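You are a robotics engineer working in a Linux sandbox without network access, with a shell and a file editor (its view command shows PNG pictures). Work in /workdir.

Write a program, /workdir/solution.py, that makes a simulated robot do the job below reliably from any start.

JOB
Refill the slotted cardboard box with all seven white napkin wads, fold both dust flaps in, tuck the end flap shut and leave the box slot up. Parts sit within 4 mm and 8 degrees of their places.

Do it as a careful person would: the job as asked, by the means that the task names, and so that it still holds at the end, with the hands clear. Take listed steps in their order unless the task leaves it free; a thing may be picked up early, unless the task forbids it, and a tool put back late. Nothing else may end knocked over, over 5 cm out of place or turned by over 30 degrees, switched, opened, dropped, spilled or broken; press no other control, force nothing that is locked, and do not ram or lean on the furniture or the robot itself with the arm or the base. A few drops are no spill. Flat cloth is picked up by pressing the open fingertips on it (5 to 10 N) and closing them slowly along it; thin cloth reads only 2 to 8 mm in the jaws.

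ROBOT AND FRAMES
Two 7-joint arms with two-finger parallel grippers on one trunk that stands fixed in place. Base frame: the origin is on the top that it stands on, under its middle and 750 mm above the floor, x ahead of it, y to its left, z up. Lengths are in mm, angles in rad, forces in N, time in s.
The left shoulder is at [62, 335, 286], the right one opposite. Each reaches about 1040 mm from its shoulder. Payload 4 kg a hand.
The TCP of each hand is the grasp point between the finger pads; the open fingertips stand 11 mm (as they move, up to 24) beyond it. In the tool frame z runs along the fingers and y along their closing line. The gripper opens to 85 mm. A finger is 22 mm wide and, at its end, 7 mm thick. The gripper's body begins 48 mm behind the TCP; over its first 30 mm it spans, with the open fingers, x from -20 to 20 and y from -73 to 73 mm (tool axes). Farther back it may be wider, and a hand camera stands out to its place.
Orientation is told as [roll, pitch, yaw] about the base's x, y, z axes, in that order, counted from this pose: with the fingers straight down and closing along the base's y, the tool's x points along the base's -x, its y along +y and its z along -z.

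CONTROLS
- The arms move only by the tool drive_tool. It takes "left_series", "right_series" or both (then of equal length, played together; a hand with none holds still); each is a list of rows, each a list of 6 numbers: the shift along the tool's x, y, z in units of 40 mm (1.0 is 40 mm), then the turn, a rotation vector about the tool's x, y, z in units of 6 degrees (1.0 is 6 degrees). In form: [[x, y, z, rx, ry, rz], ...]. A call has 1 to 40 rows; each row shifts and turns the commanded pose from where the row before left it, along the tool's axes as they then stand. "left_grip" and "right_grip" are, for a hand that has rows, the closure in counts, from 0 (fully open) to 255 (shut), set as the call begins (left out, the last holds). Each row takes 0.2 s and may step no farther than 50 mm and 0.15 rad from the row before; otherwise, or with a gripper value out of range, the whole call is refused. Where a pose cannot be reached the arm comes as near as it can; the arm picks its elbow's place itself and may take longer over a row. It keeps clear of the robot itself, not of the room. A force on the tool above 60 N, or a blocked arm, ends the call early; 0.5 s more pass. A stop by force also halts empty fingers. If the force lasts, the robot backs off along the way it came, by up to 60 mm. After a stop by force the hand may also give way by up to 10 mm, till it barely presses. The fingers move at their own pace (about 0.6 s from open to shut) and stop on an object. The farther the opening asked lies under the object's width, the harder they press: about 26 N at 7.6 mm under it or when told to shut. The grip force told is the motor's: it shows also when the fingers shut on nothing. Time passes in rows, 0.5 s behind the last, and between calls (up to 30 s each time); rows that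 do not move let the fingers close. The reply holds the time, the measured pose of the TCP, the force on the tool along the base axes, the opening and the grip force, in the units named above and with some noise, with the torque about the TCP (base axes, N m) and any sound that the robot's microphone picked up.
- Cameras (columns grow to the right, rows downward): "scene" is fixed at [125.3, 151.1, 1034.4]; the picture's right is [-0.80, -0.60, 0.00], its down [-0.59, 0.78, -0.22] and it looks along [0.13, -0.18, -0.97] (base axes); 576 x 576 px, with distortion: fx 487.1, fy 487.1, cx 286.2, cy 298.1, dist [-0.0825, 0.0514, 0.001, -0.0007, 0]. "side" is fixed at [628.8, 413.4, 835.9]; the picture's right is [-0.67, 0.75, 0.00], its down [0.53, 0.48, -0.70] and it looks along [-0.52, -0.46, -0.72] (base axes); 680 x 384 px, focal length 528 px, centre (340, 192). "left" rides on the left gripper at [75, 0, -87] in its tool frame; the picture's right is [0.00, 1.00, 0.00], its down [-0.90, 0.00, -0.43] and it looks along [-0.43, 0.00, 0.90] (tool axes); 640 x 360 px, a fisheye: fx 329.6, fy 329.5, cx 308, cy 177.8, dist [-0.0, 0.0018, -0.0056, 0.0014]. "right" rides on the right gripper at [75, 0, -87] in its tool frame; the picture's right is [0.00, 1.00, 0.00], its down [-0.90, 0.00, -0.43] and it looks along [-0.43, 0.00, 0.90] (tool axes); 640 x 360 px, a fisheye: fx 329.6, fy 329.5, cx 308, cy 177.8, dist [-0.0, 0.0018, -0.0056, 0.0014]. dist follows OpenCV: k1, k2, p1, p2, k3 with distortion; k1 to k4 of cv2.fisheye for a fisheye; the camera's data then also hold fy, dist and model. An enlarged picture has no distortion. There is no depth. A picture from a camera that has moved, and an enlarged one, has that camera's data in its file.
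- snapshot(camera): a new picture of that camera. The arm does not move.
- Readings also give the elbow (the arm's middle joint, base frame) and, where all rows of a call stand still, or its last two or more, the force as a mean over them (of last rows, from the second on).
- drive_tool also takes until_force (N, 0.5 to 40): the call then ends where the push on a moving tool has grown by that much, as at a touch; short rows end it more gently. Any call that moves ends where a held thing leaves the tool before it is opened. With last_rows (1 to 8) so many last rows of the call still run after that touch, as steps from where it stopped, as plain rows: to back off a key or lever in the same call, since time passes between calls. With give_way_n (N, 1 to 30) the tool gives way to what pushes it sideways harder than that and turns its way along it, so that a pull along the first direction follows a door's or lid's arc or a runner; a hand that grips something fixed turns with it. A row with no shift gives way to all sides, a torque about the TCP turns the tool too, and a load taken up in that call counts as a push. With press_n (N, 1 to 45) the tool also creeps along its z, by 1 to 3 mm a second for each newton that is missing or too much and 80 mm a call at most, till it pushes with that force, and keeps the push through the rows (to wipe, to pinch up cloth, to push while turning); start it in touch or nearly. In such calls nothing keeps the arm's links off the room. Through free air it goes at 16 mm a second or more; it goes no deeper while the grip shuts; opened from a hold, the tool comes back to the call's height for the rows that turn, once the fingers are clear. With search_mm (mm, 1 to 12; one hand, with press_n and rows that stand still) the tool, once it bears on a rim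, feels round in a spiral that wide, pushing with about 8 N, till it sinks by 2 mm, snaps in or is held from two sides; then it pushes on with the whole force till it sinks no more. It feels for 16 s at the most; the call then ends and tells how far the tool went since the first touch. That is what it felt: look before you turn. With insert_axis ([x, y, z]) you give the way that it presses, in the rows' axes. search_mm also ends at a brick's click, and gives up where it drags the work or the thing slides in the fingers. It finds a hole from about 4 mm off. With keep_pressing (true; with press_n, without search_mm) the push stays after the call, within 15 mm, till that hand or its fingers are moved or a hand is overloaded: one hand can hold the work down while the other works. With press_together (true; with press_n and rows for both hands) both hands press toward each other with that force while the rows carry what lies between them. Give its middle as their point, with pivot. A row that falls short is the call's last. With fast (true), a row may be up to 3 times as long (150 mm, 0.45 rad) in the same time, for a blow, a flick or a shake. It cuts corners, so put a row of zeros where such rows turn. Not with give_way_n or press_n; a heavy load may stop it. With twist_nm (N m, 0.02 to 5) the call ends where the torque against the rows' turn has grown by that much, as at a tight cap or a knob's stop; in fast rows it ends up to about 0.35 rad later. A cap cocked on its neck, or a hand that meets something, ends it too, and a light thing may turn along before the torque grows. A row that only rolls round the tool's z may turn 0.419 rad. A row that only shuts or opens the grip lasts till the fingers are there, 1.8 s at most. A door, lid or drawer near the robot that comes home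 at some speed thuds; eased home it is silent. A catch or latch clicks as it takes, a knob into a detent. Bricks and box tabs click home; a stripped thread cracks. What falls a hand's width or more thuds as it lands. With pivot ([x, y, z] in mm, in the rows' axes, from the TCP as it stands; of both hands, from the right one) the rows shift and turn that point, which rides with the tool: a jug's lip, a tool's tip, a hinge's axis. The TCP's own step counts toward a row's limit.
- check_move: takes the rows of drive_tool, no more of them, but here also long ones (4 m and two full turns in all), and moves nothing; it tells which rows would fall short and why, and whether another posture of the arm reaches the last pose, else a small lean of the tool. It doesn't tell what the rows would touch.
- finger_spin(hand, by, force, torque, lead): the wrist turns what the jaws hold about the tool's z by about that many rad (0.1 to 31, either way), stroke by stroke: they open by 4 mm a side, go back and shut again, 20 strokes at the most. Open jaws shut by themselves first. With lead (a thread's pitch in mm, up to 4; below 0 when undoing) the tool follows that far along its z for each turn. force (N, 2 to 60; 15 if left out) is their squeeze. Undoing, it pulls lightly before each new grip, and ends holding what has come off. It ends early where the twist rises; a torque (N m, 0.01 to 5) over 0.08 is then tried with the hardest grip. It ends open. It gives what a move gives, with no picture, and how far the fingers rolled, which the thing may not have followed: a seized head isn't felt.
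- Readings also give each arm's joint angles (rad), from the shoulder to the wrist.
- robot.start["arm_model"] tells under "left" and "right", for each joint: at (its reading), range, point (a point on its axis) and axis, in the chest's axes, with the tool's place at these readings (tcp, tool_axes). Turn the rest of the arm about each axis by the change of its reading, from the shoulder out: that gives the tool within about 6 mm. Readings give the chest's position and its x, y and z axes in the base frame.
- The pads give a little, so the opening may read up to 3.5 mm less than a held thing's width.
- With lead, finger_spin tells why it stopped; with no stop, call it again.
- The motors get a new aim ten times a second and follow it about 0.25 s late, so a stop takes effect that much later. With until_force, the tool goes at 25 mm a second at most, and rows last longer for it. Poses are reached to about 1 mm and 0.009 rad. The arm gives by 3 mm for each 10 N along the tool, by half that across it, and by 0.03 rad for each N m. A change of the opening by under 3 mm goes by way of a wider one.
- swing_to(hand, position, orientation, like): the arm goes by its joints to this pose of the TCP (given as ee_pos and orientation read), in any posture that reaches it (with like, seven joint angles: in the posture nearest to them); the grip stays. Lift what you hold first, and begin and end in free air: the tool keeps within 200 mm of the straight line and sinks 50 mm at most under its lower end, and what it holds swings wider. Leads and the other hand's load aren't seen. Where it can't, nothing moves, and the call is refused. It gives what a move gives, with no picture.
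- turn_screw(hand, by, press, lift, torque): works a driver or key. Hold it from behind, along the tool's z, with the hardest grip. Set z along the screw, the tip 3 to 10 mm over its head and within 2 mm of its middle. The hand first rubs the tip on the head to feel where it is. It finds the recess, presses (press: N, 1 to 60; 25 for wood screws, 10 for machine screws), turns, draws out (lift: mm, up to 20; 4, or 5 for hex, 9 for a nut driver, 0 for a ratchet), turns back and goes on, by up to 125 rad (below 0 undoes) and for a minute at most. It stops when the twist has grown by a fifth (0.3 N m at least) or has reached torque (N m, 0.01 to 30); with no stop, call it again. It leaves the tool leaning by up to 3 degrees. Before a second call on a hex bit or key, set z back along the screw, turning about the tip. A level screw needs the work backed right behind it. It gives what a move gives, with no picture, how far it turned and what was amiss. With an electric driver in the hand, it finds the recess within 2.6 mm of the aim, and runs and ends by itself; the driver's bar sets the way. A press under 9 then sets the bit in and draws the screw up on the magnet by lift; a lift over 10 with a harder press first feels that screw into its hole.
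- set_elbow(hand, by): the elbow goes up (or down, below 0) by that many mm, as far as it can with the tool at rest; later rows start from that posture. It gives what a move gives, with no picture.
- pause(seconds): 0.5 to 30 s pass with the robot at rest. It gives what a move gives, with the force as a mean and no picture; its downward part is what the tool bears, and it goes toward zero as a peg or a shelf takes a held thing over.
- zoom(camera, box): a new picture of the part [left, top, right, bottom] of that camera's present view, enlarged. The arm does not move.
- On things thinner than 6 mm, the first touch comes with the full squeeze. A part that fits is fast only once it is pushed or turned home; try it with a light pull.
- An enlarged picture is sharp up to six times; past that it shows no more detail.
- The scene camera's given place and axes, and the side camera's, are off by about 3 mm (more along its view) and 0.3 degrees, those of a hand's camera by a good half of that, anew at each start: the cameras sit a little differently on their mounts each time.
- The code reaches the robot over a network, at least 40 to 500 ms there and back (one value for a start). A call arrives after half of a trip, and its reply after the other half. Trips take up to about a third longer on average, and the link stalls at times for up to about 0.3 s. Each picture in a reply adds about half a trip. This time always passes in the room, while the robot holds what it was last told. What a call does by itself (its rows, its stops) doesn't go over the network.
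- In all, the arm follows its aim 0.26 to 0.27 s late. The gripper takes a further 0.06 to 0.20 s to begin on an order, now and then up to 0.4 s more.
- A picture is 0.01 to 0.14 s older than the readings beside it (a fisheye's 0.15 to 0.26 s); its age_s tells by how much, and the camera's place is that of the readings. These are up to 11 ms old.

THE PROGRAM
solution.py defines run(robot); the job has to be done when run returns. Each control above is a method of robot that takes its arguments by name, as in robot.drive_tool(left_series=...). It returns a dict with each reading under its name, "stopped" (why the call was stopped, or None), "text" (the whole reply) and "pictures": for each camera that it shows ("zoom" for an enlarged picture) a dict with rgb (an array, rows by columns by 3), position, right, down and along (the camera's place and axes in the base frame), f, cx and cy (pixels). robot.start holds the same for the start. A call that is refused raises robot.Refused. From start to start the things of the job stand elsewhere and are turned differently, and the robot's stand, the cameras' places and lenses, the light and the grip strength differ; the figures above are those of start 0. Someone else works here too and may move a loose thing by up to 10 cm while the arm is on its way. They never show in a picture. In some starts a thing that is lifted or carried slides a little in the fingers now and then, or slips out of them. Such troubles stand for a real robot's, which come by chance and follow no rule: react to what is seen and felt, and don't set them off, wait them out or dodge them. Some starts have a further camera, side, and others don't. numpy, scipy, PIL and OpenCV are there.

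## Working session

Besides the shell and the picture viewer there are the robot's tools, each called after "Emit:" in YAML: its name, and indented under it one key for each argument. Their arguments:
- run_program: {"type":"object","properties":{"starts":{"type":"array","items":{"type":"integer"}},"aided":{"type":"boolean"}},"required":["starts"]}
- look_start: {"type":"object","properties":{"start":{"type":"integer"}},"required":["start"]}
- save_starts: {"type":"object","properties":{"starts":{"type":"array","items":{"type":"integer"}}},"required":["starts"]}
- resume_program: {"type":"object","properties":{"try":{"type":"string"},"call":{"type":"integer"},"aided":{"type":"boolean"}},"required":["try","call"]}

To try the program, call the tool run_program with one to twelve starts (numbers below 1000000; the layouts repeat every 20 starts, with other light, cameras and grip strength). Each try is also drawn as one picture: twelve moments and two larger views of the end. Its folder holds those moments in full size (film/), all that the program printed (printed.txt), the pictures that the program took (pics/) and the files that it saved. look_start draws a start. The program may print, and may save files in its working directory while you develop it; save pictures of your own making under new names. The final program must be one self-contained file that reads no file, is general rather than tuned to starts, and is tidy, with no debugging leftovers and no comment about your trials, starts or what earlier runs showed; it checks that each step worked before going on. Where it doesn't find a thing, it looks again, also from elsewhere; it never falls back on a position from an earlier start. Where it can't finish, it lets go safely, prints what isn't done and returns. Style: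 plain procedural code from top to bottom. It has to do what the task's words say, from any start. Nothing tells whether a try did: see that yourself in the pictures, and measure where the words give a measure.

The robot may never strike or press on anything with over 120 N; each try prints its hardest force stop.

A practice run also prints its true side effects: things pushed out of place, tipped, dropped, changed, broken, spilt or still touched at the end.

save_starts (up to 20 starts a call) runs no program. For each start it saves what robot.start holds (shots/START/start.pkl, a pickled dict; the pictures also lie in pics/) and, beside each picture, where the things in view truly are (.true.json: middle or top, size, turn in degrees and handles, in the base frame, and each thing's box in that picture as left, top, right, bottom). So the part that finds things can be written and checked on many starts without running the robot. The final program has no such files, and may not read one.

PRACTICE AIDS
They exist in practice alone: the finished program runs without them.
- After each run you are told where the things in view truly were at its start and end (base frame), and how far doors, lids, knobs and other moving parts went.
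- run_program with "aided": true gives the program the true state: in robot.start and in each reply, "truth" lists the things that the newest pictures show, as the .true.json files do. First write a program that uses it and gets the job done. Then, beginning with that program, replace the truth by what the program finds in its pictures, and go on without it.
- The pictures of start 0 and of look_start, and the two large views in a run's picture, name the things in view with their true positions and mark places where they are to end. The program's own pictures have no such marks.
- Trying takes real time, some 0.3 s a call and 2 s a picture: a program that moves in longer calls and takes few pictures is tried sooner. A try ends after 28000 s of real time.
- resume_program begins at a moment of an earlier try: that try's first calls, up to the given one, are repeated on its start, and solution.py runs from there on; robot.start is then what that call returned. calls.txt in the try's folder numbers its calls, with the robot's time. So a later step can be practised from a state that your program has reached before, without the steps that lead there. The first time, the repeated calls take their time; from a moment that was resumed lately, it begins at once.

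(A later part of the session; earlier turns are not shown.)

```bash
cd /workdir && cat mk.sh lg.sh ed.py && wc -l main.py && sed -n 1,420p main.py
```

```text
#!/bin/bash
cat main.py spy.py "$@" > solution.py
#!/bin/bash
r=$1; shift
for d in $(ls -d runs/${r}_start* | sort -V); do echo == $d; cut -c1-${W:-170} $d/log.txt | grep -v -e calibrate -e grip_box -e 'standing 7 fallen \[\] true \[\]' -e 'heard: thud$' -e 'put_wad_back gap 2' -e 'put_wad_back gap 0' -e 'release_box l.*as much'; done
class Ed:
    def __init__(s,f='main.py'): s.f=f; s.s=open(f).read()
    def rep(s,a,b):
        assert s.s.count(a)==1,(s.s.count(a),a); s.s=s.s.replace(a,b)
    def between(s,a,b,new):
        assert s.s.count(a)==1,(s.s.count(a),a)
        i=s.s.index(a); j=s.s.index(b,i); s.s=s.s[:i]+new+s.s[j:]
    def save(s): open(s.f,'w').write(s.s)
1085 main.py
"""Refill the slotted box with seven napkin wads, fold the dust flaps in and tuck the end flap shut.

The left hand pinches the box between its slot and its closed end and holds it mouth up. The right
hand takes the wads from their rack and lets them slide in, then works the flaps. Last, the left
hand sets the box down where it stood.

Poses are 4 x 4 matrices in mm. The box's frame lies in the middle of the end flap's hinge side,
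with x out of the mouth and z toward the slot. A wad's frame lies in its middle, with x along its
long side toward the hand, y along its short side toward the hand and z across its thickness.
"""
from itertools import product

import cv2
import numpy as np
from scipy.optimize import least_squares
from scipy.spatial.transform import Rotation

X, Y, Z = np.eye(3)
NOW = {}    # the newest readings
BOX = {}    # what is known of the box: its home, its pose in the left hand, the marks on its top
TABLE = {}  # what is known of the table: its edge, the rack, the slot emptied last, poses tried in vain
MOUNT = {}  # how far a hand's camera sits off its given place, in the tool's axes


class Trouble(Exception):
    """A step that could not be done."""


# ---------------------------------------------------------------- geometry

def unit(vector):
    return np.array(vector, float) / np.linalg.norm(vector)


def span(low, high, step):
    return np.arange(low, high + step / 2, step)


def shift(x, y, z):
    pose = np.eye(4)
    pose[:3, 3] = x, y, z
    return pose


def turn(axis, degrees):
    pose = np.eye(4)
    pose[:3, :3] = Rotation.from_rotvec(np.multiply(axis, degrees), degrees=True).as_matrix()
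    return pose


def frame(position, z, x):
    """The pose with this z axis and, as nearly as can be, this x axis."""
    z, y = unit(z), unit(np.cross(z, x))
    pose = shift(*position)
    pose[:3, :3] = np.column_stack([np.cross(y, z), y, z])
    return pose


def apply(pose, points):
    return np.asarray(points, float) @ pose[:3, :3].T + pose[:3, 3]


def inverse(pose):
    return np.linalg.inv(pose)


def near(one, other, mm, degrees):
    change = inverse(one) @ other
    angle = np.degrees(Rotation.from_matrix(change[:3, :3]).magnitude())
    return np.linalg.norm(change[:3, 3]) < mm and angle < degrees


def outline(*sides):
    """Points along each side (from, to, the way in which it gets brighter), with that way."""
    steps = (np.arange(12)[:, None] + 0.5) / 12
    return np.array([np.hstack([np.add(start, steps * np.subtract(end, start)), np.tile(way, (12, 1))])
                     for start, end, way in sides])


def rings(radius, *middles):
    """The same for level circles that get brighter inward."""
    ways = np.array([turn(Z, angle)[:3, 0] for angle in span(15, 345, 30)])
    return np.array([np.hstack([middle - radius * ways, ways]) for middle in middles])


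# ---------------------------------------------------------------- the things and the hands

WAD_COUNT = 7
BOX_LENGTH, BOX_WIDTH, BOX_HEIGHT = 178, 128, 82
SLOT_START, SLOT_END, SLOT_HALF = -40.5, -129.5, 17.3
FLAP_LENGTH = 77.5
WAD_TOP = 114       # height of a wad's upper edge in the rack
RACK_PITCH = 42
FLOWERS_END = -40   # where the print of a wad that lies in the box ends

BOX_OUTLINE = outline(((-45, -18.5, 82), (-125, -18.5, 82), Y), ((-45, 16, 82), (-125, 16, 82), -Y),
                      ((SLOT_END, -13, 82), (SLOT_END, 13, 82), X), ((SLOT_START, -13, 82), (SLOT_START, 13, 82), -X),
                      ((1, -50, 82), (1, 0, 82), X), ((1, 0, 82), (1, 50, 82), X))
WAD_EDGE = outline(((-70, 53, -4), (0, 53, -4), Z), ((0, 53, -4), (70, 53, -4), Z),
                   ((-70, 53, 4), (0, 53, 4), -Z), ((0, 53, 4), (70, 53, 4), -Z),
                   ((74, 53, -2), (74, 53, 2), -X), ((-74, 53, -2), (-74, 53, 2), X))
FLOWERS = np.array([(x, y, 4) for x in span(-58.5, 58.5, 13) for y in span(-37.5, 37.5, 12.5)
                    if abs(x) > 58 or abs(y) > 37])
LEADING_FLOWERS = rings(4.5, *FLOWERS[:15])

RIGHT_BASE = 62, -335
FINGERS_DOWN = frame((0, 0, 0), -Z, -X)
BOX_GRIP = frame((-154, 0, 90), -Z, -Y)                                 # the left hand in the box's frame
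BOX_ON_THE_WAY = shift(330, 280, 30) @ turn(Z, -127) @ shift(154, 0, 0)
BOX_HELD = shift(330, 290, 85) @ turn(Z, -127) @ turn(Y, -50) @ shift(154, 0, -89)
WAD_SHOWN = shift(9, 0, 96)                                             # a wad over the top, in the box's frame
WAD_GRIP = shift(58, 42, 0) @ turn(Z, -35) @ frame((0, 0, 0), -Y, -X)   # the right hand in a wad's frame
WAD_PINCHES = [(58, 42, 35), (60, 42, 18), (62, 40, 60), (62, 40, 90), (62, 0, 90)]    # x, y and degrees
READY = shift(330, -220, 300) @ turn(X, -35) @ frame((0, 0, 0), -Z, -Y)
MIDWAY = 290, -120, 380                                                 # between the rack and the held box
BOX_LOOKOUTS = [shift(x, y, 300) @ turn(Y, lean) @ FINGERS_DOWN for x, y, lean in
                [(400, 150, 25), (400, 20, 25), (450, 280, 25), (330, 100, 10)]]
WAD_LOOKOUTS = [shift(x, y, 320) @ turn(X, -lean) @ frame((0, 0, 0), -Z, -Y) for x, y, lean in
                [(330, -250, 35), (180, -160, 35), (230, -60, 5), (400, -60, 5), (490, -150, 35), (330, 20, 35),
                 (310, -130, 35)]]

READY_JOINTS = np.array([0.27, 0.33, -0.72, 1.76, -2.62, -1.69, 0.46])  # reaches the rack and the box's mouth
RAISED_JOINTS = np.array([0, 0.1, 0, 1.6, 0, 1, 0])
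LEFT_JOINTS = np.array([0.29, 0.5, -0.13, 1.32, -0.11, 1.73, 2.74])     # from here the left arm reaches the box
JOINT_LIMITS = (-2.5, -0.5, -1.5, 0.2, -2, 0.3, -9), (2.5, 1.5, 1.5, 2.4, 2, 1.95, 9)

# The right hand as blocks (middle, half size): finger pads, links, knuckles, wrist, camera.
HAND_BLOCKS = np.array([(0, 0, 6, 11, 26, 18), (0, 0, -26, 16, 45, 14), (0, 0, -68, 20, 68, 28),
                        (0, 0, -215, 47, 47, 120), (70, 0, -95, 30, 30, 25)])

# The fingertip's way while tucking: angle of the end flap, angle of its tab, mm out along the tab, mm pressed down.
TUCKING = [(44, 45, 10, 0), (43, 20, 10, 0), (41, 0, 10, 0), (34, -10, 10, 2), (26, -20, 10, 4.5),
           (18, -20, 10, 6.5), (11, -20, 9.5, 6.5), (7.5, -20, 8.5, 6.5)]


# ---------------------------------------------------------------- moving

def tool(hand):
    pose = shift(*NOW[hand + '_ee_pos']) @ FINGERS_DOWN
    pose[:3, :3] = Rotation.from_euler('xyz', NOW[hand + '_orientation']).as_matrix() @ pose[:3, :3]
    return pose


def opening(hand):
    return NOW[hand + '_finger_gap']


def move(robot, hand, poses, gap=None, step=40, swivel=0.13, rest=1, **options):
    """Go through the poses in straight lines; tell whether the hand got there unhindered."""
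    rows, here = [], tool(hand)
    for pose in poses:
        change = inverse(here) @ pose
        spin = Rotation.from_matrix(change[:3, :3]).as_rotvec()
        count = int(max(np.linalg.norm(change[:3, 3]) / step, np.linalg.norm(spin) / swivel)) + 1
        for k in range(count):
            way = Rotation.from_rotvec(-spin * k / count).apply(change[:3, 3])
            rows.append([*(way / count / 40).tolist(), *(np.degrees(spin) / count / 6).tolist()])
        here = pose
    rows += [[0.0] * 6] * rest
    if gap is not None:
        options[hand + '_grip'] = round(255 * (1 - gap / 85))
    for first in range(0, len(rows), 40):
        NOW.update(robot.drive_tool(**{hand + '_series': rows[first:first + 40]}, **options))
        if NOW['stopped']:
            return False
    return near(tool(hand), here, 12, 5)


def must_move(robot, hand, poses, **options):
    """The same, but go on where the move only ended because a flap sprang from between the open fingers."""
    for _ in range(3):
        if move(robot, hand, poses, **options):
            return
        if 'left the tool' not in str(NOW['stopped']) or NOW[hand + '_grasp_force'] > 5:
            break
        poses = poses[np.argmin([np.linalg.norm((pose - tool(hand))[:3, 3]) for pose in poses]):]
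    raise Trouble(f'the {hand} arm did not get where it was sent')


def set_fingers(robot, hand, gap):
    move(robot, hand, [], gap=gap, rest=4)
    return opening(hand)


def pose_at(robot, hand, joints):
    """Where the tool is at these joint angles."""
    arm = robot.start['arm_model'][hand]
    pose = shift(*robot.start['chest position'])
    for angle, at, point, axis in zip(joints, arm['at'], np.array(arm['point']), arm['axis']):
        pose = pose @ shift(*point) @ turn(unit(axis), np.degrees(angle - at)) @ shift(*-point)
    return pose @ frame(arm['tcp'], arm['tool_axes'][2], arm['tool_axes'][0])


def follow(robot, hand, joints):
    """Lead the tool along the way that it takes when the joints turn evenly to these angles."""
    way = [pose_at(robot, hand, stop) for stop in np.linspace(NOW[hand + '_joint angles'], joints, 30)]
    off = shift(*(tool(hand) - way[0])[:3, 3])
    move(robot, hand, [off @ pose for pose in way[1:]], step=45, swivel=0.14)


def swing(robot, hand, joints):
    """Swing the arm to a posture, in steps so short that it takes no detour."""
    now = np.array(NOW[hand + '_joint angles'])
    for stop in np.linspace(now, joints, int(np.abs(joints - now).max() / 1.1) + 2)[1:]:
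        pose = pose_at(robot, hand, stop)
        angles = Rotation.from_matrix(pose[:3, :3] @ FINGERS_DOWN[:3, :3]).as_euler('xyz')
        try:
            NOW.update(robot.swing_to(hand=hand, position=pose[:3, 3].tolist(), orientation=angles.tolist(),
                                      like=stop.tolist()))
        except robot.Refused:
            follow(robot, hand, stop)


def take_posture(robot, joints):
    """Swing the right arm so; a wrist that has far to turn, or has to bend the other way, does so high up."""
    for _ in range(3):
        wrist = np.array(NOW['right_joint angles'][4:])
        if np.abs(wrist - joints[4:]).max() > 1.8 or wrist[1] * joints[5] < 0:
            swing(robot, 'right', np.append(RAISED_JOINTS[:4], wrist))
            follow(robot, 'right', np.append(RAISED_JOINTS[:4], joints[4:]))
        if np.abs(joints - NOW['right_joint angles'])[4:].max() <= 1.8:
            swing(robot, 'right', joints)
        if np.abs(joints - NOW['right_joint angles']).max() < 0.6:
            return
    raise Trouble('the right arm could not take up its posture')


def posture_for(robot, poses):
    """The joint angles, elbow high, with which the right tool ends a way through the poses; None if it cannot."""
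    def misfit(joints, pose, like):
        change = inverse(pose) @ pose_at(robot, 'right', joints)
        return np.hstack([change[:3, 3], 300 * Rotation.from_matrix(change[:3, :3]).as_rotvec(), joints - like])

    joints = RAISED_JOINTS
    for pose in poses:
        fit = least_squares(misfit, joints, bounds=JOINT_LIMITS, args=(pose, joints), max_nfev=30)
        joints = np.append(fit.x[:6], (fit.x[6] + np.pi) % (2 * np.pi) - np.pi)
        if np.abs(fit.fun[:6]).max() > 1 or abs(joints[6]) > 2.8:
            return None
    return joints


# ---------------------------------------------------------------- seeing

def look(robot, camera):
    picture = robot.snapshot(camera=camera)['pictures'][camera]
    if camera in MOUNT:
        return {**picture, 'position': picture['position'] + tool(camera)[:3, :3] @ MOUNT[camera]}
    return picture


def pixels(picture, points):
    offset = np.asarray(points, float) - picture['position']
    x, y, z = offset @ picture['right'], offset @ picture['down'], offset @ picture['along']
    if picture.get('model') == 'fisheye':
        radius = np.hypot(x, y) + 1e-9
        angle = np.arctan2(radius, z)
        gain = angle * np.polyval([*picture['dist'][::-1], 1], angle ** 2) / radius
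        u, v = x * gain, y * gain
    else:
        k1, k2, p1, p2, k3 = picture.get('dist', [0] * 5)
        x, y = x / np.maximum(z, 1), y / np.maximum(z, 1)
        square = x * x + y * y
        gain = np.polyval([k3, k2, k1, 1], square)
        u = x * gain + 2 * p1 * x * y + p2 * (square + 2 * x * x)
        v = y * gain + 2 * p2 * x * y + p1 * (square + 2 * y * y)
    return np.stack([picture['cx'] + picture['f'] * u, picture['cy'] + picture.get('fy', picture['f']) * v], -1)


def brightness(picture, channel, blur=0.6):
    return cv2.GaussianBlur(np.log(picture['rgb'][..., channel].astype('f4') + 25), (0, 0), blur)


def orange(picture, blur):
    return brightness(picture, 0, blur) - brightness(picture, 2, blur)


def sample(picture, image, points):
    """The image's values at a grid of points in space; nan where they lie outside of it."""
    places = np.clip(pixels(picture, points), -9, 9999).astype('f4')
    return cv2.remap(image, places[..., 0], places[..., 1], cv2.INTER_LINEAR, borderValue=(np.nan,) * 4)


def grid(xs, ys, z):
    return np.stack(np.meshgrid(xs, ys, [z], indexing='ij'), -1)[:, :, 0]


def fit_outline(picture, image, sides, pose, axis, reach):
    """Slide the pose across one of its axes, and turn it about that, till the sides lie on edges.

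    The reach limits the two slides and the turn. Gives the pose found and the contrast along each side.
    """
    middle = sides[..., :3].mean((0, 1))
    across = np.delete(np.eye(3), axis.argmax(), 0)
    cube = np.stack(np.meshgrid(*[[-1, 0, 1]] * 3), -1).reshape(-1, 3)
    trials = np.stack(np.meshgrid(*[span(-limit, limit, 4) for limit in reach]), -1).reshape(-1, 3)
    for spacing in (4, 2, 1, 0.5, 0.25):
        offsets = max(1.25 * spacing, 1.5) * np.array([[-1], [-0.4], [0.4], [1]])
        probes = (sides[..., None, :3] + offsets * sides[..., None, 3:] - middle).reshape(-1, 3)
        turns = Rotation.from_rotvec(trials[:, 2:] * axis, degrees=True).as_matrix()
        points = probes @ turns.transpose(0, 2, 1) + (middle + trials[:, :2] @ across)[:, None]
        seen = sample(picture, image, apply(pose, points)).reshape(len(trials), len(sides), -1, 4)
        contrast = np.nan_to_num(seen[..., 2:].mean(-1) - seen[..., :2].mean(-1))
        ranking = np.argsort(-np.tanh(contrast).mean((1, 2)))
        best = trials[ranking[0]]
        trials = np.unique((trials[ranking[:25], None] + cube * spacing / 2).reshape(-1, 3), axis=0)
    found = pose @ shift(*middle + best[:2] @ across) @ turn(axis, best[2]) @ shift(*-middle)
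    return found, np.median(contrast[ranking[0]], axis=1)


def spot_box(picture, ruled_out):
    """The best match (score, pose) for a dark top with a light slot and, till it is shut, a white flap at one end."""
    x, y = np.moveaxis(grid(span(-189, 21, 3), span(-75, 75, 3), 0), -1, 0)[:2]
    model = np.full(x.shape, 0.3, 'f4')
    model[(x < 0) & (x > -BOX_LENGTH) & (abs(y) < BOX_WIDTH / 2)] = 0
    model[(x < SLOT_START) & (x > SLOT_END) & (abs(y) < SLOT_HALF)] = 1.5 if 'shut' in BOX else 0.7
    model[(x > 0) & (abs(y) < 55)] = 0.3 if 'shut' in BOX else 1
    image, points = brightness(picture, 0), grid(span(-330, 330, 3), span(-330, 330, 3), BOX_HEIGHT)
    places = points[:1 - len(x), :1 - len(x.T)] - (x[0, 0], y[0, 0], BOX_HEIGHT)
    best = (0, None)
    for heading in span(-150, -40, 5):
        area = shift(260, 60, 0) @ turn(Z, heading)
        view = sample(picture, image, apply(area, points))
        in_view = cv2.matchTemplate(np.isfinite(view).astype('f4'), np.ones_like(model), cv2.TM_CCORR) / model.size
        score = cv2.matchTemplate(np.nan_to_num(view - image.mean()), model, cv2.TM_CCOEFF_NORMED) * (in_view > 0.85)
        for other in ruled_out:
            score[np.linalg.norm(apply(area, places) - other[:3, 3], axis=2) < 40] = 0
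        if score.max() > best[0]:
            best = (score.max(), area @ shift(*places.reshape(-1, 3)[score.argmax()]))
    return best


def measure_box(picture, guess):
    """The pose of the box on the table, seen from close above; None if it is not near the guess."""
    box, contrast = fit_outline(picture, brightness(picture, 0), BOX_OUTLINE, guess, Z, (20, 20, 8))
    return box if min(contrast[:4]) > 0.12 else None


def top_view(picture, box):
    points = grid(span(-BOX_LENGTH - 20, 20, 0.5), span(-BOX_WIDTH / 2 - 20, BOX_WIDTH / 2 + 20, 0.5), BOX_HEIGHT)
    return points, sample(picture, brightness(picture, 1) - brightness(picture, 1, 5), apply(box, points))


def learn_marks(picture, box):
    """Patches of the print on the box's top that the left camera sees past the fingers."""
    points, view = top_view(picture, box)
    x, y = points[..., 0], points[..., 1]
    free = (x < -6) & (x > 6 - BOX_LENGTH) & (y > -BOX_WIDTH / 2 - 1)
    free &= (y < -SLOT_HALF - 5) | (x < SLOT_END - 8) & (y < BOX_WIDTH / 2 - 6)
    free = free.astype('u1') & cv2.erode(np.isfinite(view).astype('u1'), np.ones((31, 31)))
    corners = cv2.goodFeaturesToTrack(np.nan_to_num(view), 60, 0.01, 10, mask=free, blockSize=11)
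    return [(i, j, view[i - 12:i + 13, j - 12:j + 13]) for j, i in corners[:, 0].astype(int)]


def match_marks(picture, box, marks, reach):
    """For the marks that are seen: where they belong on the box's top, and where on it they seem to be."""
    points, view = top_view(picture, box)
    view = np.nan_to_num(view)
    known, found = [], []
    for i, j, patch in marks:
        window = view[i - 12 - reach:i + 13 + reach, j - 12 - reach:j + 13 + reach]
        score = cv2.matchTemplate(window, patch, cv2.TM_CCOEFF_NORMED)
        score = cv2.resize(score, None, fx=5, fy=5, interpolation=cv2.INTER_LANCZOS4)
        if score.max() > 0.8:
            offset = (np.array(np.unravel_index(score.argmax(), score.shape)) - 2) / 5 - reach
            known.append(points[i, j])
            found.append(points[i, j] + np.append(offset / 2, 0))
    return np.reshape(known, (-1, 3)), np.reshape(found, (-1, 3))


def track_box(picture, box, marks):
    """The pose of the held box that brings its marks to where they are seen; None if they are not."""
    for reach in (26, 6):
        known, found = match_marks(picture, box, marks, reach)
        if len(known) < 8:
            return None
        seen = pixels(picture, apply(box, found))

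        def slid(by):
            return box @ BOX_GRIP @ shift(*by[:3]) @ turn(by[3:], 1) @ inverse(BOX_GRIP)

        def misfit(by):
            return np.append(pixels(picture, apply(slid(by), known)) - seen, 0.05 * by)

        box = slid(least_squares(misfit, np.zeros(6), loss='soft_l1', f_scale=0.5).x)
    return box


def parallax(picture, hand, points):
    """How far level points lie from where they are seen, per mm that the camera is off along the tool's axes."""
    rays = points - picture['position']
    return hand[:2, :3] - (rays[:, :2] / rays[:, 2:])[..., None] * hand[2, :3]


def table_edge(picture):
    """How far ahead the dark table ends."""
    strip = grid(span(380, 620, 1), span(-450, 100, 5), 0)
    shade = np.nan_to_num(sample(picture, brightness(picture, 2), strip))
    return strip[2 + np.clip(shade[4:] - shade[:-4], 0, 0.3).sum(1).argmax(), 0, 0]


def white_bars(picture):
    """Score and pose for all that looks like the upper edge of a standing wad."""
    image, points = brightness(picture, 2), grid(span(-330, 330, 2), span(-330, 330, 2), WAD_TOP)
    white, bars = np.percentile(image, 97), []
    for heading in span(45, 135, 3):
        area = shift(300, -180, 0) @ turn(Z, heading)
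        middle = cv2.blur(np.nan_to_num(sample(picture, image, apply(area, points))), (3, 1))
        darker, lighter = np.sort([np.roll(middle, 4, 1), np.roll(middle, -4, 1)], axis=0)
        ridge = 2 * np.clip(middle - lighter, -0.1, 0.15) + 0.5 * np.clip(middle - darker, 0, 0.6)
        score = cv2.blur(ridge * np.clip(1 + 1.5 * (middle - white), 0, 1) * (darker > 1), (1, 73))
        peaks = (score > 0.43) & (score == cv2.dilate(score, np.ones((41, 9))))
        bars += [(s, area @ shift(*p) @ turn(X, 90) @ shift(0, -53, 0)) for s, p in zip(score[peaks], points[peaks])]
    return bars


def mimics(fallen, standing, picture):
    """Whether the line of sight to what looks like a standing wad's upper edge meets this fallen wad."""
    edge, eye = apply(standing, 53 * Y), picture['position']
    sight = edge + np.outer(span(-20, WAD_TOP, 4), edge - eye) / (eye[2] - WAD_TOP)
```

```bash
cd /workdir && sed -n 420,800p main.py
```

```text
    sight = edge + np.outer(span(-20, WAD_TOP, 4), edge - eye) / (eye[2] - WAD_TOP)
    return np.all(abs(apply(inverse(fallen), sight)) < (90, 70, 10), axis=1).any()


def same_wad(one, other):
    along, _, across = abs(apply(inverse(other), one[:3, 3]))
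    return along < 140 and across < 25


def spot_standing_wads(pictures, fallen):
    """The poses of the wads that stand in the rack; the farthest first."""
    bars = [(score, wad) for picture in pictures for score, wad in white_bars(picture)
            if not any(mimics(other, wad, picture) for other in fallen)]
    wads = []
    for _, wad in sorted(bars, key=lambda bar: -bar[0]):
        x, y = wad[:2, 3]
        on_table = 20 < x < TABLE['edge'] + 30 and -480 < y < 0 and np.hypot(*wad[:2, 3] - RIGHT_BASE) > 90
        if on_table and not any(same_wad(wad, other) for other in wads):
            wads.append(wad)
    return sorted(wads, key=lambda wad: -wad[0, 3])


def measure_wad(picture, guess):
    """The pose of a standing wad, seen from close above; None if there is none near the guess."""
    wad, contrast = fit_outline(picture, brightness(picture, 2), WAD_EDGE, guess, Y, (44, 16, 12))
    return wad if min(contrast[:4]) > 0.05 and contrast[:4].mean() > 0.15 and max(contrast[4:]) > 0.1 else None


def spot_flowers(picture):
    """The line of sight (from, through) to each orange spot on white."""
    points, blue = grid(span(40, 640, 1), span(-560, 300, 1), 50), brightness(picture, 2)
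    tint, shade = (np.nan_to_num(sample(picture, image, points)) for image in (orange(picture, 0.7), blue))
    around = cv2.GaussianBlur(tint, (0, 0), 6)
    peaks = cv2.GaussianBlur(tint, (0, 0), 2.2) - around
    white = cv2.GaussianBlur(shade, (0, 0), 4) > np.percentile(blue, 99) - 0.75
    white &= around < cv2.erode(around, np.ones((21, 21))) + 0.2
    spots = points[white & (peaks > 0.025) & (peaks == cv2.dilate(peaks, np.ones((5, 5))))]
    return np.reshape([(picture['position'], spot) for spot in spots], (-1, 2, 3))


def row_of(spots, first, second):
    """The evenly spaced spots that follow on from these two."""
    row = [first, second]
    while len(row) < 10:
        misses = np.linalg.norm(spots - 2 * row[-1] + row[-2], axis=1)
        if misses.min() > 3:
            break
        row.append(spots[misses.argmin()])
    return row


def flower_corners(sights):
    """A rough pose for each wad's corner from which a long and a short row of flowers are seen to run."""
    camera, spots, wads = frame(sights[0, 0], -Z, X), sights[:, 1], []
    for corner in spots:
        neighbours = spots[np.linalg.norm(spots - corner, axis=1).argsort()[1:4]]
        _, short, long = sorted((row_of(spots, corner, other) for other in neighbours), key=len)
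        if 3 < len(short) <= 7 < len(long):
            known = np.vstack([FLOWERS[FLOWERS[:, 1] < -37][:len(long)], FLOWERS[:len(short)]]) * [1, 1, 0]
            seen = apply(inverse(camera), long + short)
            _, spin, place = cv2.solvePnP(known, seen[:, :2] / seen[:, 2:], np.eye(3), None, flags=cv2.SOLVEPNP_IPPE)
            if 50 < np.linalg.norm(place) < 1000 and np.isfinite(spin).all():
                wads.append(camera @ shift(*place[:, 0] + 4 * unit(place[:, 0])) @ turn(np.degrees(spin[:, 0]), 1))
    return wads


def flower_misses(wad, sights):
    """How far from the nearest flower each line of sight meets the wad's face."""
    start, through = apply(inverse(wad), sights).transpose(1, 0, 2)
    hits = start + (through - start) * (abs(start[:, 2:]) - 4) / np.maximum(abs(through - start)[:, 2:], 1)
    return (hits - FLOWERS[np.linalg.norm(hits[:, None] - FLOWERS, axis=2).argmin(1)])[:, :2]


def fit_flowers(guess, sights):
    """The pose near the guess whose flowers lie on the most lines of sight."""
    def moved(by):
        return guess @ shift(*by[:3]) @ turn(by[3:], 1)

    close = sights[np.linalg.norm(flower_misses(guess, sights), axis=1) < 25]
    if len(close) < 16:
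        return guess
    return moved(least_squares(lambda by: flower_misses(moved(by), close).ravel(), np.zeros(6), loss='cauchy',
                               bounds=(-80, 80), max_nfev=30).x)


def spot_fallen_wads(pictures):
    """The poses of the wads that do not stand upright, from their flowers; the highest first."""
    views = [sights for sights in map(spot_flowers, pictures) if len(sights) > 10]
    fits = [fit_flowers(guess, np.vstack(views)) for sights in views for guess in flower_corners(sights)]
    counts = [[sum(np.linalg.norm(flower_misses(wad, sights), axis=1) < 2) for sights in views] for wad in fits]
    wads = []
    for wad, count in sorted(zip(fits, counts), key=lambda fit: -sum(fit[1])):
        if max(count) > 17 and all(np.linalg.norm((wad - other)[:3, 3]) > 25 for other in wads):
            wads.append(wad)
    fallen = [wad for wad in wads if abs(wad[2, 1]) < 0.97 or abs(wad[2, 3] + 53 - WAD_TOP) > 15]
    return sorted(fallen, key=lambda wad: -wad[2, 3])


def measure_held_wad(picture, guess):
    """The pose of the wad that is held over the box's top, from the flowers round a corner; None if unseen."""
    wad, contrast = fit_outline(picture, orange(picture, 1), LEADING_FLOWERS, guess, Z, (44, 44, 24))
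    return wad if sum(contrast > 0.08) >= 5 and sum(contrast[7:] > 0.08) >= 2 else None


def count_wads(picture, box):
    """How many wads lie in the box, from where the top one's flowers are seen to end through the slot.

    Only a wad that has slid home gives a whole number. None if no flowers are seen.
    """
    slot = grid(span(SLOT_END + 20, SLOT_START - 2, 0.25), span(-19, 7, 0.5), BOX_HEIGHT)
    flowers = slot[sample(picture, orange(picture, 1.5) - orange(picture, 8), apply(box, slot)) > 0.13]
    if len(flowers) < 30:
        return None
    x, _, z = apply(inverse(box), picture['position'])
    top = z - (z - BOX_HEIGHT) * (FLOWERS_END - x) / (np.percentile(flowers[:, 0], 99) - x)
    return (top - 1.5) / 8.45


def end_flap_angle(picture, box):
    """How far the end flap stands open, from where its white tip gives way to the darker table."""
    angles, tip = span(20, 85, 1), grid([0], span(-45, 45, 5), FLAP_LENGTH)[0]
    tips = [apply(box @ shift(0, 0, 2) @ turn(Y, angle), tip) for angle in angles]
    shade = np.median(sample(picture, brightness(picture, 1), tips), axis=1)
    return angles[2 + np.argmax(shade[:-4] - shade[4:])]


def seam_width(picture, box):
    """How much white card shows between the dark top and the dark end flap."""
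    strip = grid(span(-8, 25, 0.5), span(-20, 45, 2), BOX_HEIGHT)
    shade = np.median(sample(picture, brightness(picture, 1), apply(box, strip)), axis=1)
    return 0.5 * np.sum(shade > np.percentile(shade, 10) + 0.7)


# ---------------------------------------------------------------- holding the box

def calibrate_camera(robot, box):
    """Learn where the left camera really sits, by seeing the print on the box from three places."""
    first, hand = look(robot, 'left'), tool('left')
    marks = learn_marks(first, box)
    slopes, shifts = [0.3 * np.eye(3)], [np.zeros(3)]
    for view in (shift(130, 20, 115) @ BOX_GRIP, shift(-100, 134, 115) @ turn(Z, 90) @ BOX_GRIP):
        must_move(robot, 'left', [box @ view], rest=3)
        picture = look(robot, 'left')
        known, found = (apply(box, points) for points in match_marks(picture, box, marks, 26))
        slopes.append((parallax(first, hand, known) - parallax(picture, tool('left'), found)).reshape(-1, 3))
        shifts.append((found - known)[:, :2].ravel())
    slopes, shifts = np.vstack(slopes), np.concatenate(shifts)
    MOUNT['left'] = least_squares(lambda off: slopes @ off - shifts, np.zeros(3), loss='cauchy', f_scale=0.5).x
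    must_move(robot, 'left', [hand], rest=0)


def approach_box(robot, box):
    """Bring the left hand just above its grip on the box near this guess; give the box's pose, or None."""
    for aside, height in [(20, 115)] + [(0, 45)] * 4:
        if not move(robot, 'left', [box @ shift(0, aside, height) @ BOX_GRIP], gap=70, rest=3):
            break
        guess, box = box, measure_box(look(robot, 'left'), box)
        if box is None:
            break
        if 'left' not in MOUNT:
            calibrate_camera(robot, box)
        if height < 100 and near(box, guess, 3, 1.5):
            return box
    must_move(robot, 'left', [shift(0, 0, max(0, 200 - tool('left')[2, 3])) @ tool('left')])
    return None


def find_box(robot):
    """Look for the box from several places; leave the left hand just above its grip and give the box's pose."""
    for _ in range(2):
        swing(robot, 'left', LEFT_JOINTS)
        ruled_out = []
        for lookout in BOX_LOOKOUTS:
            move(robot, 'left', [lookout], rest=2)
            pictures = [look(robot, camera) for camera in ('scene', 'side', 'left') if camera in robot.start['pictures']]
            score, guess = max((spot_box(picture, ruled_out) for picture in pictures), key=lambda found: found[0])
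            if score > 0.4:
                box = approach_box(robot, guess)
                if box is not None:
                    return box
                ruled_out.append(guess)
    raise Trouble('the box was not found')


def grip_box(robot):
    """Pinch the box between its slot and its closed end."""
    BOX['shaken'] = 'home' in BOX
    for _ in range(4):
        box = find_box(robot)
        grip = box @ BOX_GRIP
        if move(robot, 'left', [shift(0, 0, 30) @ grip, grip], step=5, until_force=6):
            if 42 < set_fingers(robot, 'left', 0) < 53:
                hand = tool('left')
                box = frame(hand[:3, 3] * [1, 1, 0], Z, -hand[:3, 1]) @ shift(BOX_LENGTH - opening('left') / 2, 0, 0)
                BOX.setdefault('home', box)
                BOX['marks'] = learn_marks(look(robot, 'left'), box)
                BOX['in hand'] = inverse(hand) @ box
                return box
        set_fingers(robot, 'left', 70)
        must_move(robot, 'left', [shift(0, 0, 110) @ grip], step=20)
    raise Trouble('the box could not be gripped')


def held_box(robot):
    """Look how the box sits in the left hand and give its pose; None if it is no longer seen there."""
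    if 'in hand' not in BOX or opening('left') < 38:
        return None
    box = track_box(look(robot, 'left'), tool('left') @ BOX['in hand'], BOX['marks'])
    if box is not None:
        BOX['in hand'] = inverse(tool('left')) @ box
    return box


def carry_box(robot, boxes, step=20, **options):
    return move(robot, 'left', [box @ inverse(BOX['in hand']) for box in boxes], step=step, swivel=0.08, rest=2, **options)


def release_box(robot):
    """Set the box down where it stood, if the left hand still has it, and take the hand up."""
    if 'in hand' not in BOX:
        return
    home = BOX['home']
    if opening('left') > 38:
        way = [BOX_ON_THE_WAY, home @ shift(-45, 60, 30), home @ shift(0, 0, 25)]
        if carry_box(robot, way if (tool('left') @ BOX['in hand'])[2, 0] > 0.2 else way[1:]):
            held_box(robot)
    if opening('left') > 38:
        box = tool('left') @ BOX['in hand']
        place = home if near(box, home, 60, 20) else frame(box[:3, 3] * [1, 1, 0], Z, box[:3, 0])
        carry_box(robot, [place @ shift(0, 0, 12), place @ shift(0, 0, -1)], step=3, until_force=8)
        set_fingers(robot, 'left', 66)
    del BOX['in hand']
    hand = tool('left')
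    must_move(robot, 'left', [hand @ shift(0, 0, -50), frame((*hand[:2, 3], 230), -Z, hand[:3, 0])], step=20, rest=2)


def hold_box_up(robot):
    """See to it that the left hand holds the box mouth up, gripping it anew if need be; give its pose."""
    for _ in range(8):
        box = held_box(robot)
        if box is None:
            release_box(robot)
            box = grip_box(robot)
        if near(box, BOX_HELD, 12, 4):
            return box
        way = [box @ shift(-15, 15, 8), box @ shift(-45, 60, 30)] if box[2, 3] < 20 else []
        if not carry_box(robot, [BOX_HELD] if box[2, 0] > 0.2 else way + [BOX_ON_THE_WAY, BOX_HELD]):
            release_box(robot)
    raise Trouble('the box could not be held up')


def put_box_back(robot):
    """Leave the box slot up where it stood."""
    for _ in range(3):
        release_box(robot)
        must_move(robot, 'left', [BOX['home'] @ shift(0, 20, 115) @ BOX_GRIP], gap=70, rest=2)
        box = measure_box(look(robot, 'left'), BOX['home'])
        if box is not None and near(box, BOX['home'], 15, 8):
            return
        box = grip_box(robot)
        carry_box(robot, [shift(0, 0, 30) @ box])
    raise Trouble('the box was not seen lying where it stood')


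# ---------------------------------------------------------------- taking a wad

def survey(robot, attempt):
    """Look at the rack and the table from all sides; give the wads that stand and those that have fallen."""
    pictures, elsewhere = [], [(0, 0, 0), (30, 30, -40), (-20, -40, -40)][attempt % 3]
    for lookout in WAD_LOOKOUTS:
        move(robot, 'right', [shift(*elsewhere) @ lookout], gap=0, rest=2)
        pictures.append(look(robot, 'right'))
    TABLE['edge'] = table_edge(max(pictures, key=lambda picture: picture['position'][0]))
    fallen = spot_fallen_wads(pictures)
    return spot_standing_wads(pictures, fallen), fallen


def find_wad(robot, wads):
    """Leave the right hand above the next standing wad and give its pose, or None. Keeps the list up to date."""
    for _ in range(10):
        if not wads:
            break
        guess = wads[0]
        hover = guess @ shift(10, 75, 0) @ WAD_GRIP
        way = [hover] if near(hover, tool('right'), 100, 30) else [shift(0, 0, 40) @ hover, hover]
        wad = measure_wad(look(robot, 'right'), guess) if move(robot, 'right', way, gap=24, rest=2) else None
        if wad is None:
            TABLE['tried in vain'].append(wads.pop(0) @ WAD_GRIP)
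            continue
        wads[:] = [wad @ inverse(guess) @ other for other in wads]
        if near(wad, guess, 12, 3) and abs(apply(inverse(guess), wad[:3, 3])[2]) < 5:
            if len(wads) > 1 or 'rack' not in TABLE:
                TABLE['rack'] = wads[-1] @ shift(0, 53 - WAD_TOP, 3 * RACK_PITCH) @ turn(X, -90)
            TABLE['slot'] = wads.pop(0)
            return wad
    return None


def holds_wad():
    return 4 < opening('right') < 12


def untried(hand):
    return not any(near(hand, pose, 20, 20) for pose in TABLE['tried in vain'])


def pinch(robot, wad, hand, gap):
    """Close the right hand at this pose and draw the wad up; if none comes, leave things be and back off."""
    across = wad[:3, 2] if abs(wad[2, 2]) < 0.8 else np.zeros(3)
    out, before = shift(*70 * unit(Z - across[2] * across)) @ hand, hand @ shift(0, 0, -52)
    up = shift(0, 0, max(60, 230 - out[2, 3]))
    if move(robot, 'right', [before], gap=gap, step=20, rest=0):
        move(robot, 'right', [hand], step=5, until_force=5)
    if near(tool('right'), hand, 8, 5) and set_fingers(robot, 'right', 0) > 4:
        if move(robot, 'right', [out, up @ out], step=15) and holds_wad():
            return True
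        if opening('right') > 4:
            TABLE['tried in vain'].append(hand)
            way = [out, hand] if tool('right')[2, 3] > out[2, 3] else [hand]
            move(robot, 'right', way, step=5, until_force=3)
    else:
        TABLE['tried in vain'].append(hand)
    set_fingers(robot, 'right', gap)
    if not move(robot, 'right', [tool('right') @ shift(0, 0, -40), up @ out @ shift(0, 0, -52)], step=20):
        clear_right_hand(robot)
    return False


def obstacles(wad, wads):
    """Points on the table, the rack, the held box and the other wads, with those that this one may rest on."""
    things = [(np.eye(4), grid(span(TABLE['edge'] - 600, TABLE['edge'], 15), span(-750, 450, 15), 0))]
    others = [other for other in wads if other is not wad]
    if 'rack' in TABLE:
        things += [(TABLE['rack'], grid(span(-80, 80, 20), span(-150, 150, 20), 8))]
        things += [(TABLE['rack'], grid((-47, 47), span(-140, 140, 10), z)) for z in (26, 41, 56)]
        if wad[2, 3] > WAD_TOP - 5:
            others += [TABLE['rack'] @ shift(0, k * RACK_PITCH, WAD_TOP - 53) @ turn(X, 90) for k in range(-3, 4)]
    if 'in hand' in BOX:
        box = tool('left') @ BOX['in hand']
        things += [(box, grid(span(-180, 90, 30), span(-105, 105, 30), z)) for z in (-30, 30, 90)]
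    things += [(other, grid(span(-74, 74, 18.5), span(-53, 53, 21.2), z)) for other in others for z in (-4, 4)]
    return np.vstack([apply(pose, points).reshape(-1, 3) for pose, points in things])


def clearance(hand, points):
    """How far the right hand at this pose stays from the points."""
    offsets = apply(inverse(hand), points)[:, None] - HAND_BLOCKS[:, :3]
    return (abs(offsets) - HAND_BLOCKS[:, 3:]).max(2).min()


def ways_to_pinch(wad, points):
    """Poses of the right hand at a fallen wad, each with the grip that it will give; the freest first."""
    ways, sides = [], [np.eye(4), turn(X, 180), turn(Y, 180), turn(Z, 180)]
    for side, (x, y, angle), back, lean in product(sides, WAD_PINCHES, (0, 12), (0, 18, -18, 35, -35)):
        grip = shift(x, y, 0) @ turn(Z, -angle) @ frame((0, back, 0), -Y, -X)
        hand = wad @ side @ grip @ shift(0, 0, 5) @ turn(X, lean) @ shift(0, 0, -5)
        if hand[2, 2] < 0.1 and untried(hand):
            room = min(clearance(hand @ shift(0, 0, -distance), points) for distance in (0, 25, 52))
            if room > -3:
                ways.append((min(room, 8) - abs(lean) / 12 - back / 6 - angle / 30, hand, grip))
    return [way[1:] for way in sorted(ways, key=lambda way: -way[0])]


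def plan_pinch(robot, fallen, wads):
    """The first of the fallen wads that the right hand can get at: with the hand's pose, grip and posture above it."""
    for wad in fallen:
        for hand, grip in ways_to_pinch(wad, obstacles(wad, wads)):
            before, up = hand @ shift(0, 0, -52), shift(0, 0, max(130, 230 - hand[2, 3]))
            joints = posture_for(robot, [hand, before, up @ hand, up @ before])
            if joints is not None:
                return wad, hand, grip, joints
    return None


def ways_to_push(wad):
    """Directions and distances that bring a lying wad to the table's edge, or first out of the rack's line."""
    rack, to_edge = TABLE['rack'], TABLE['edge'] - 17 - wad[0, 3]
    aside, behind, _ = apply(inverse(rack), wad[:3, 3])
    ahead = -rack[:3, 1] if abs(aside) < 220 and to_edge > 70 else X
    ways = [(ahead, to_edge / ahead[0])] if abs(aside) > 120 or behind < -150 else []
    ways += [(side * rack[:3, 0], 185 - side * aside) for side in (1, -1) if side * aside > -30]
```

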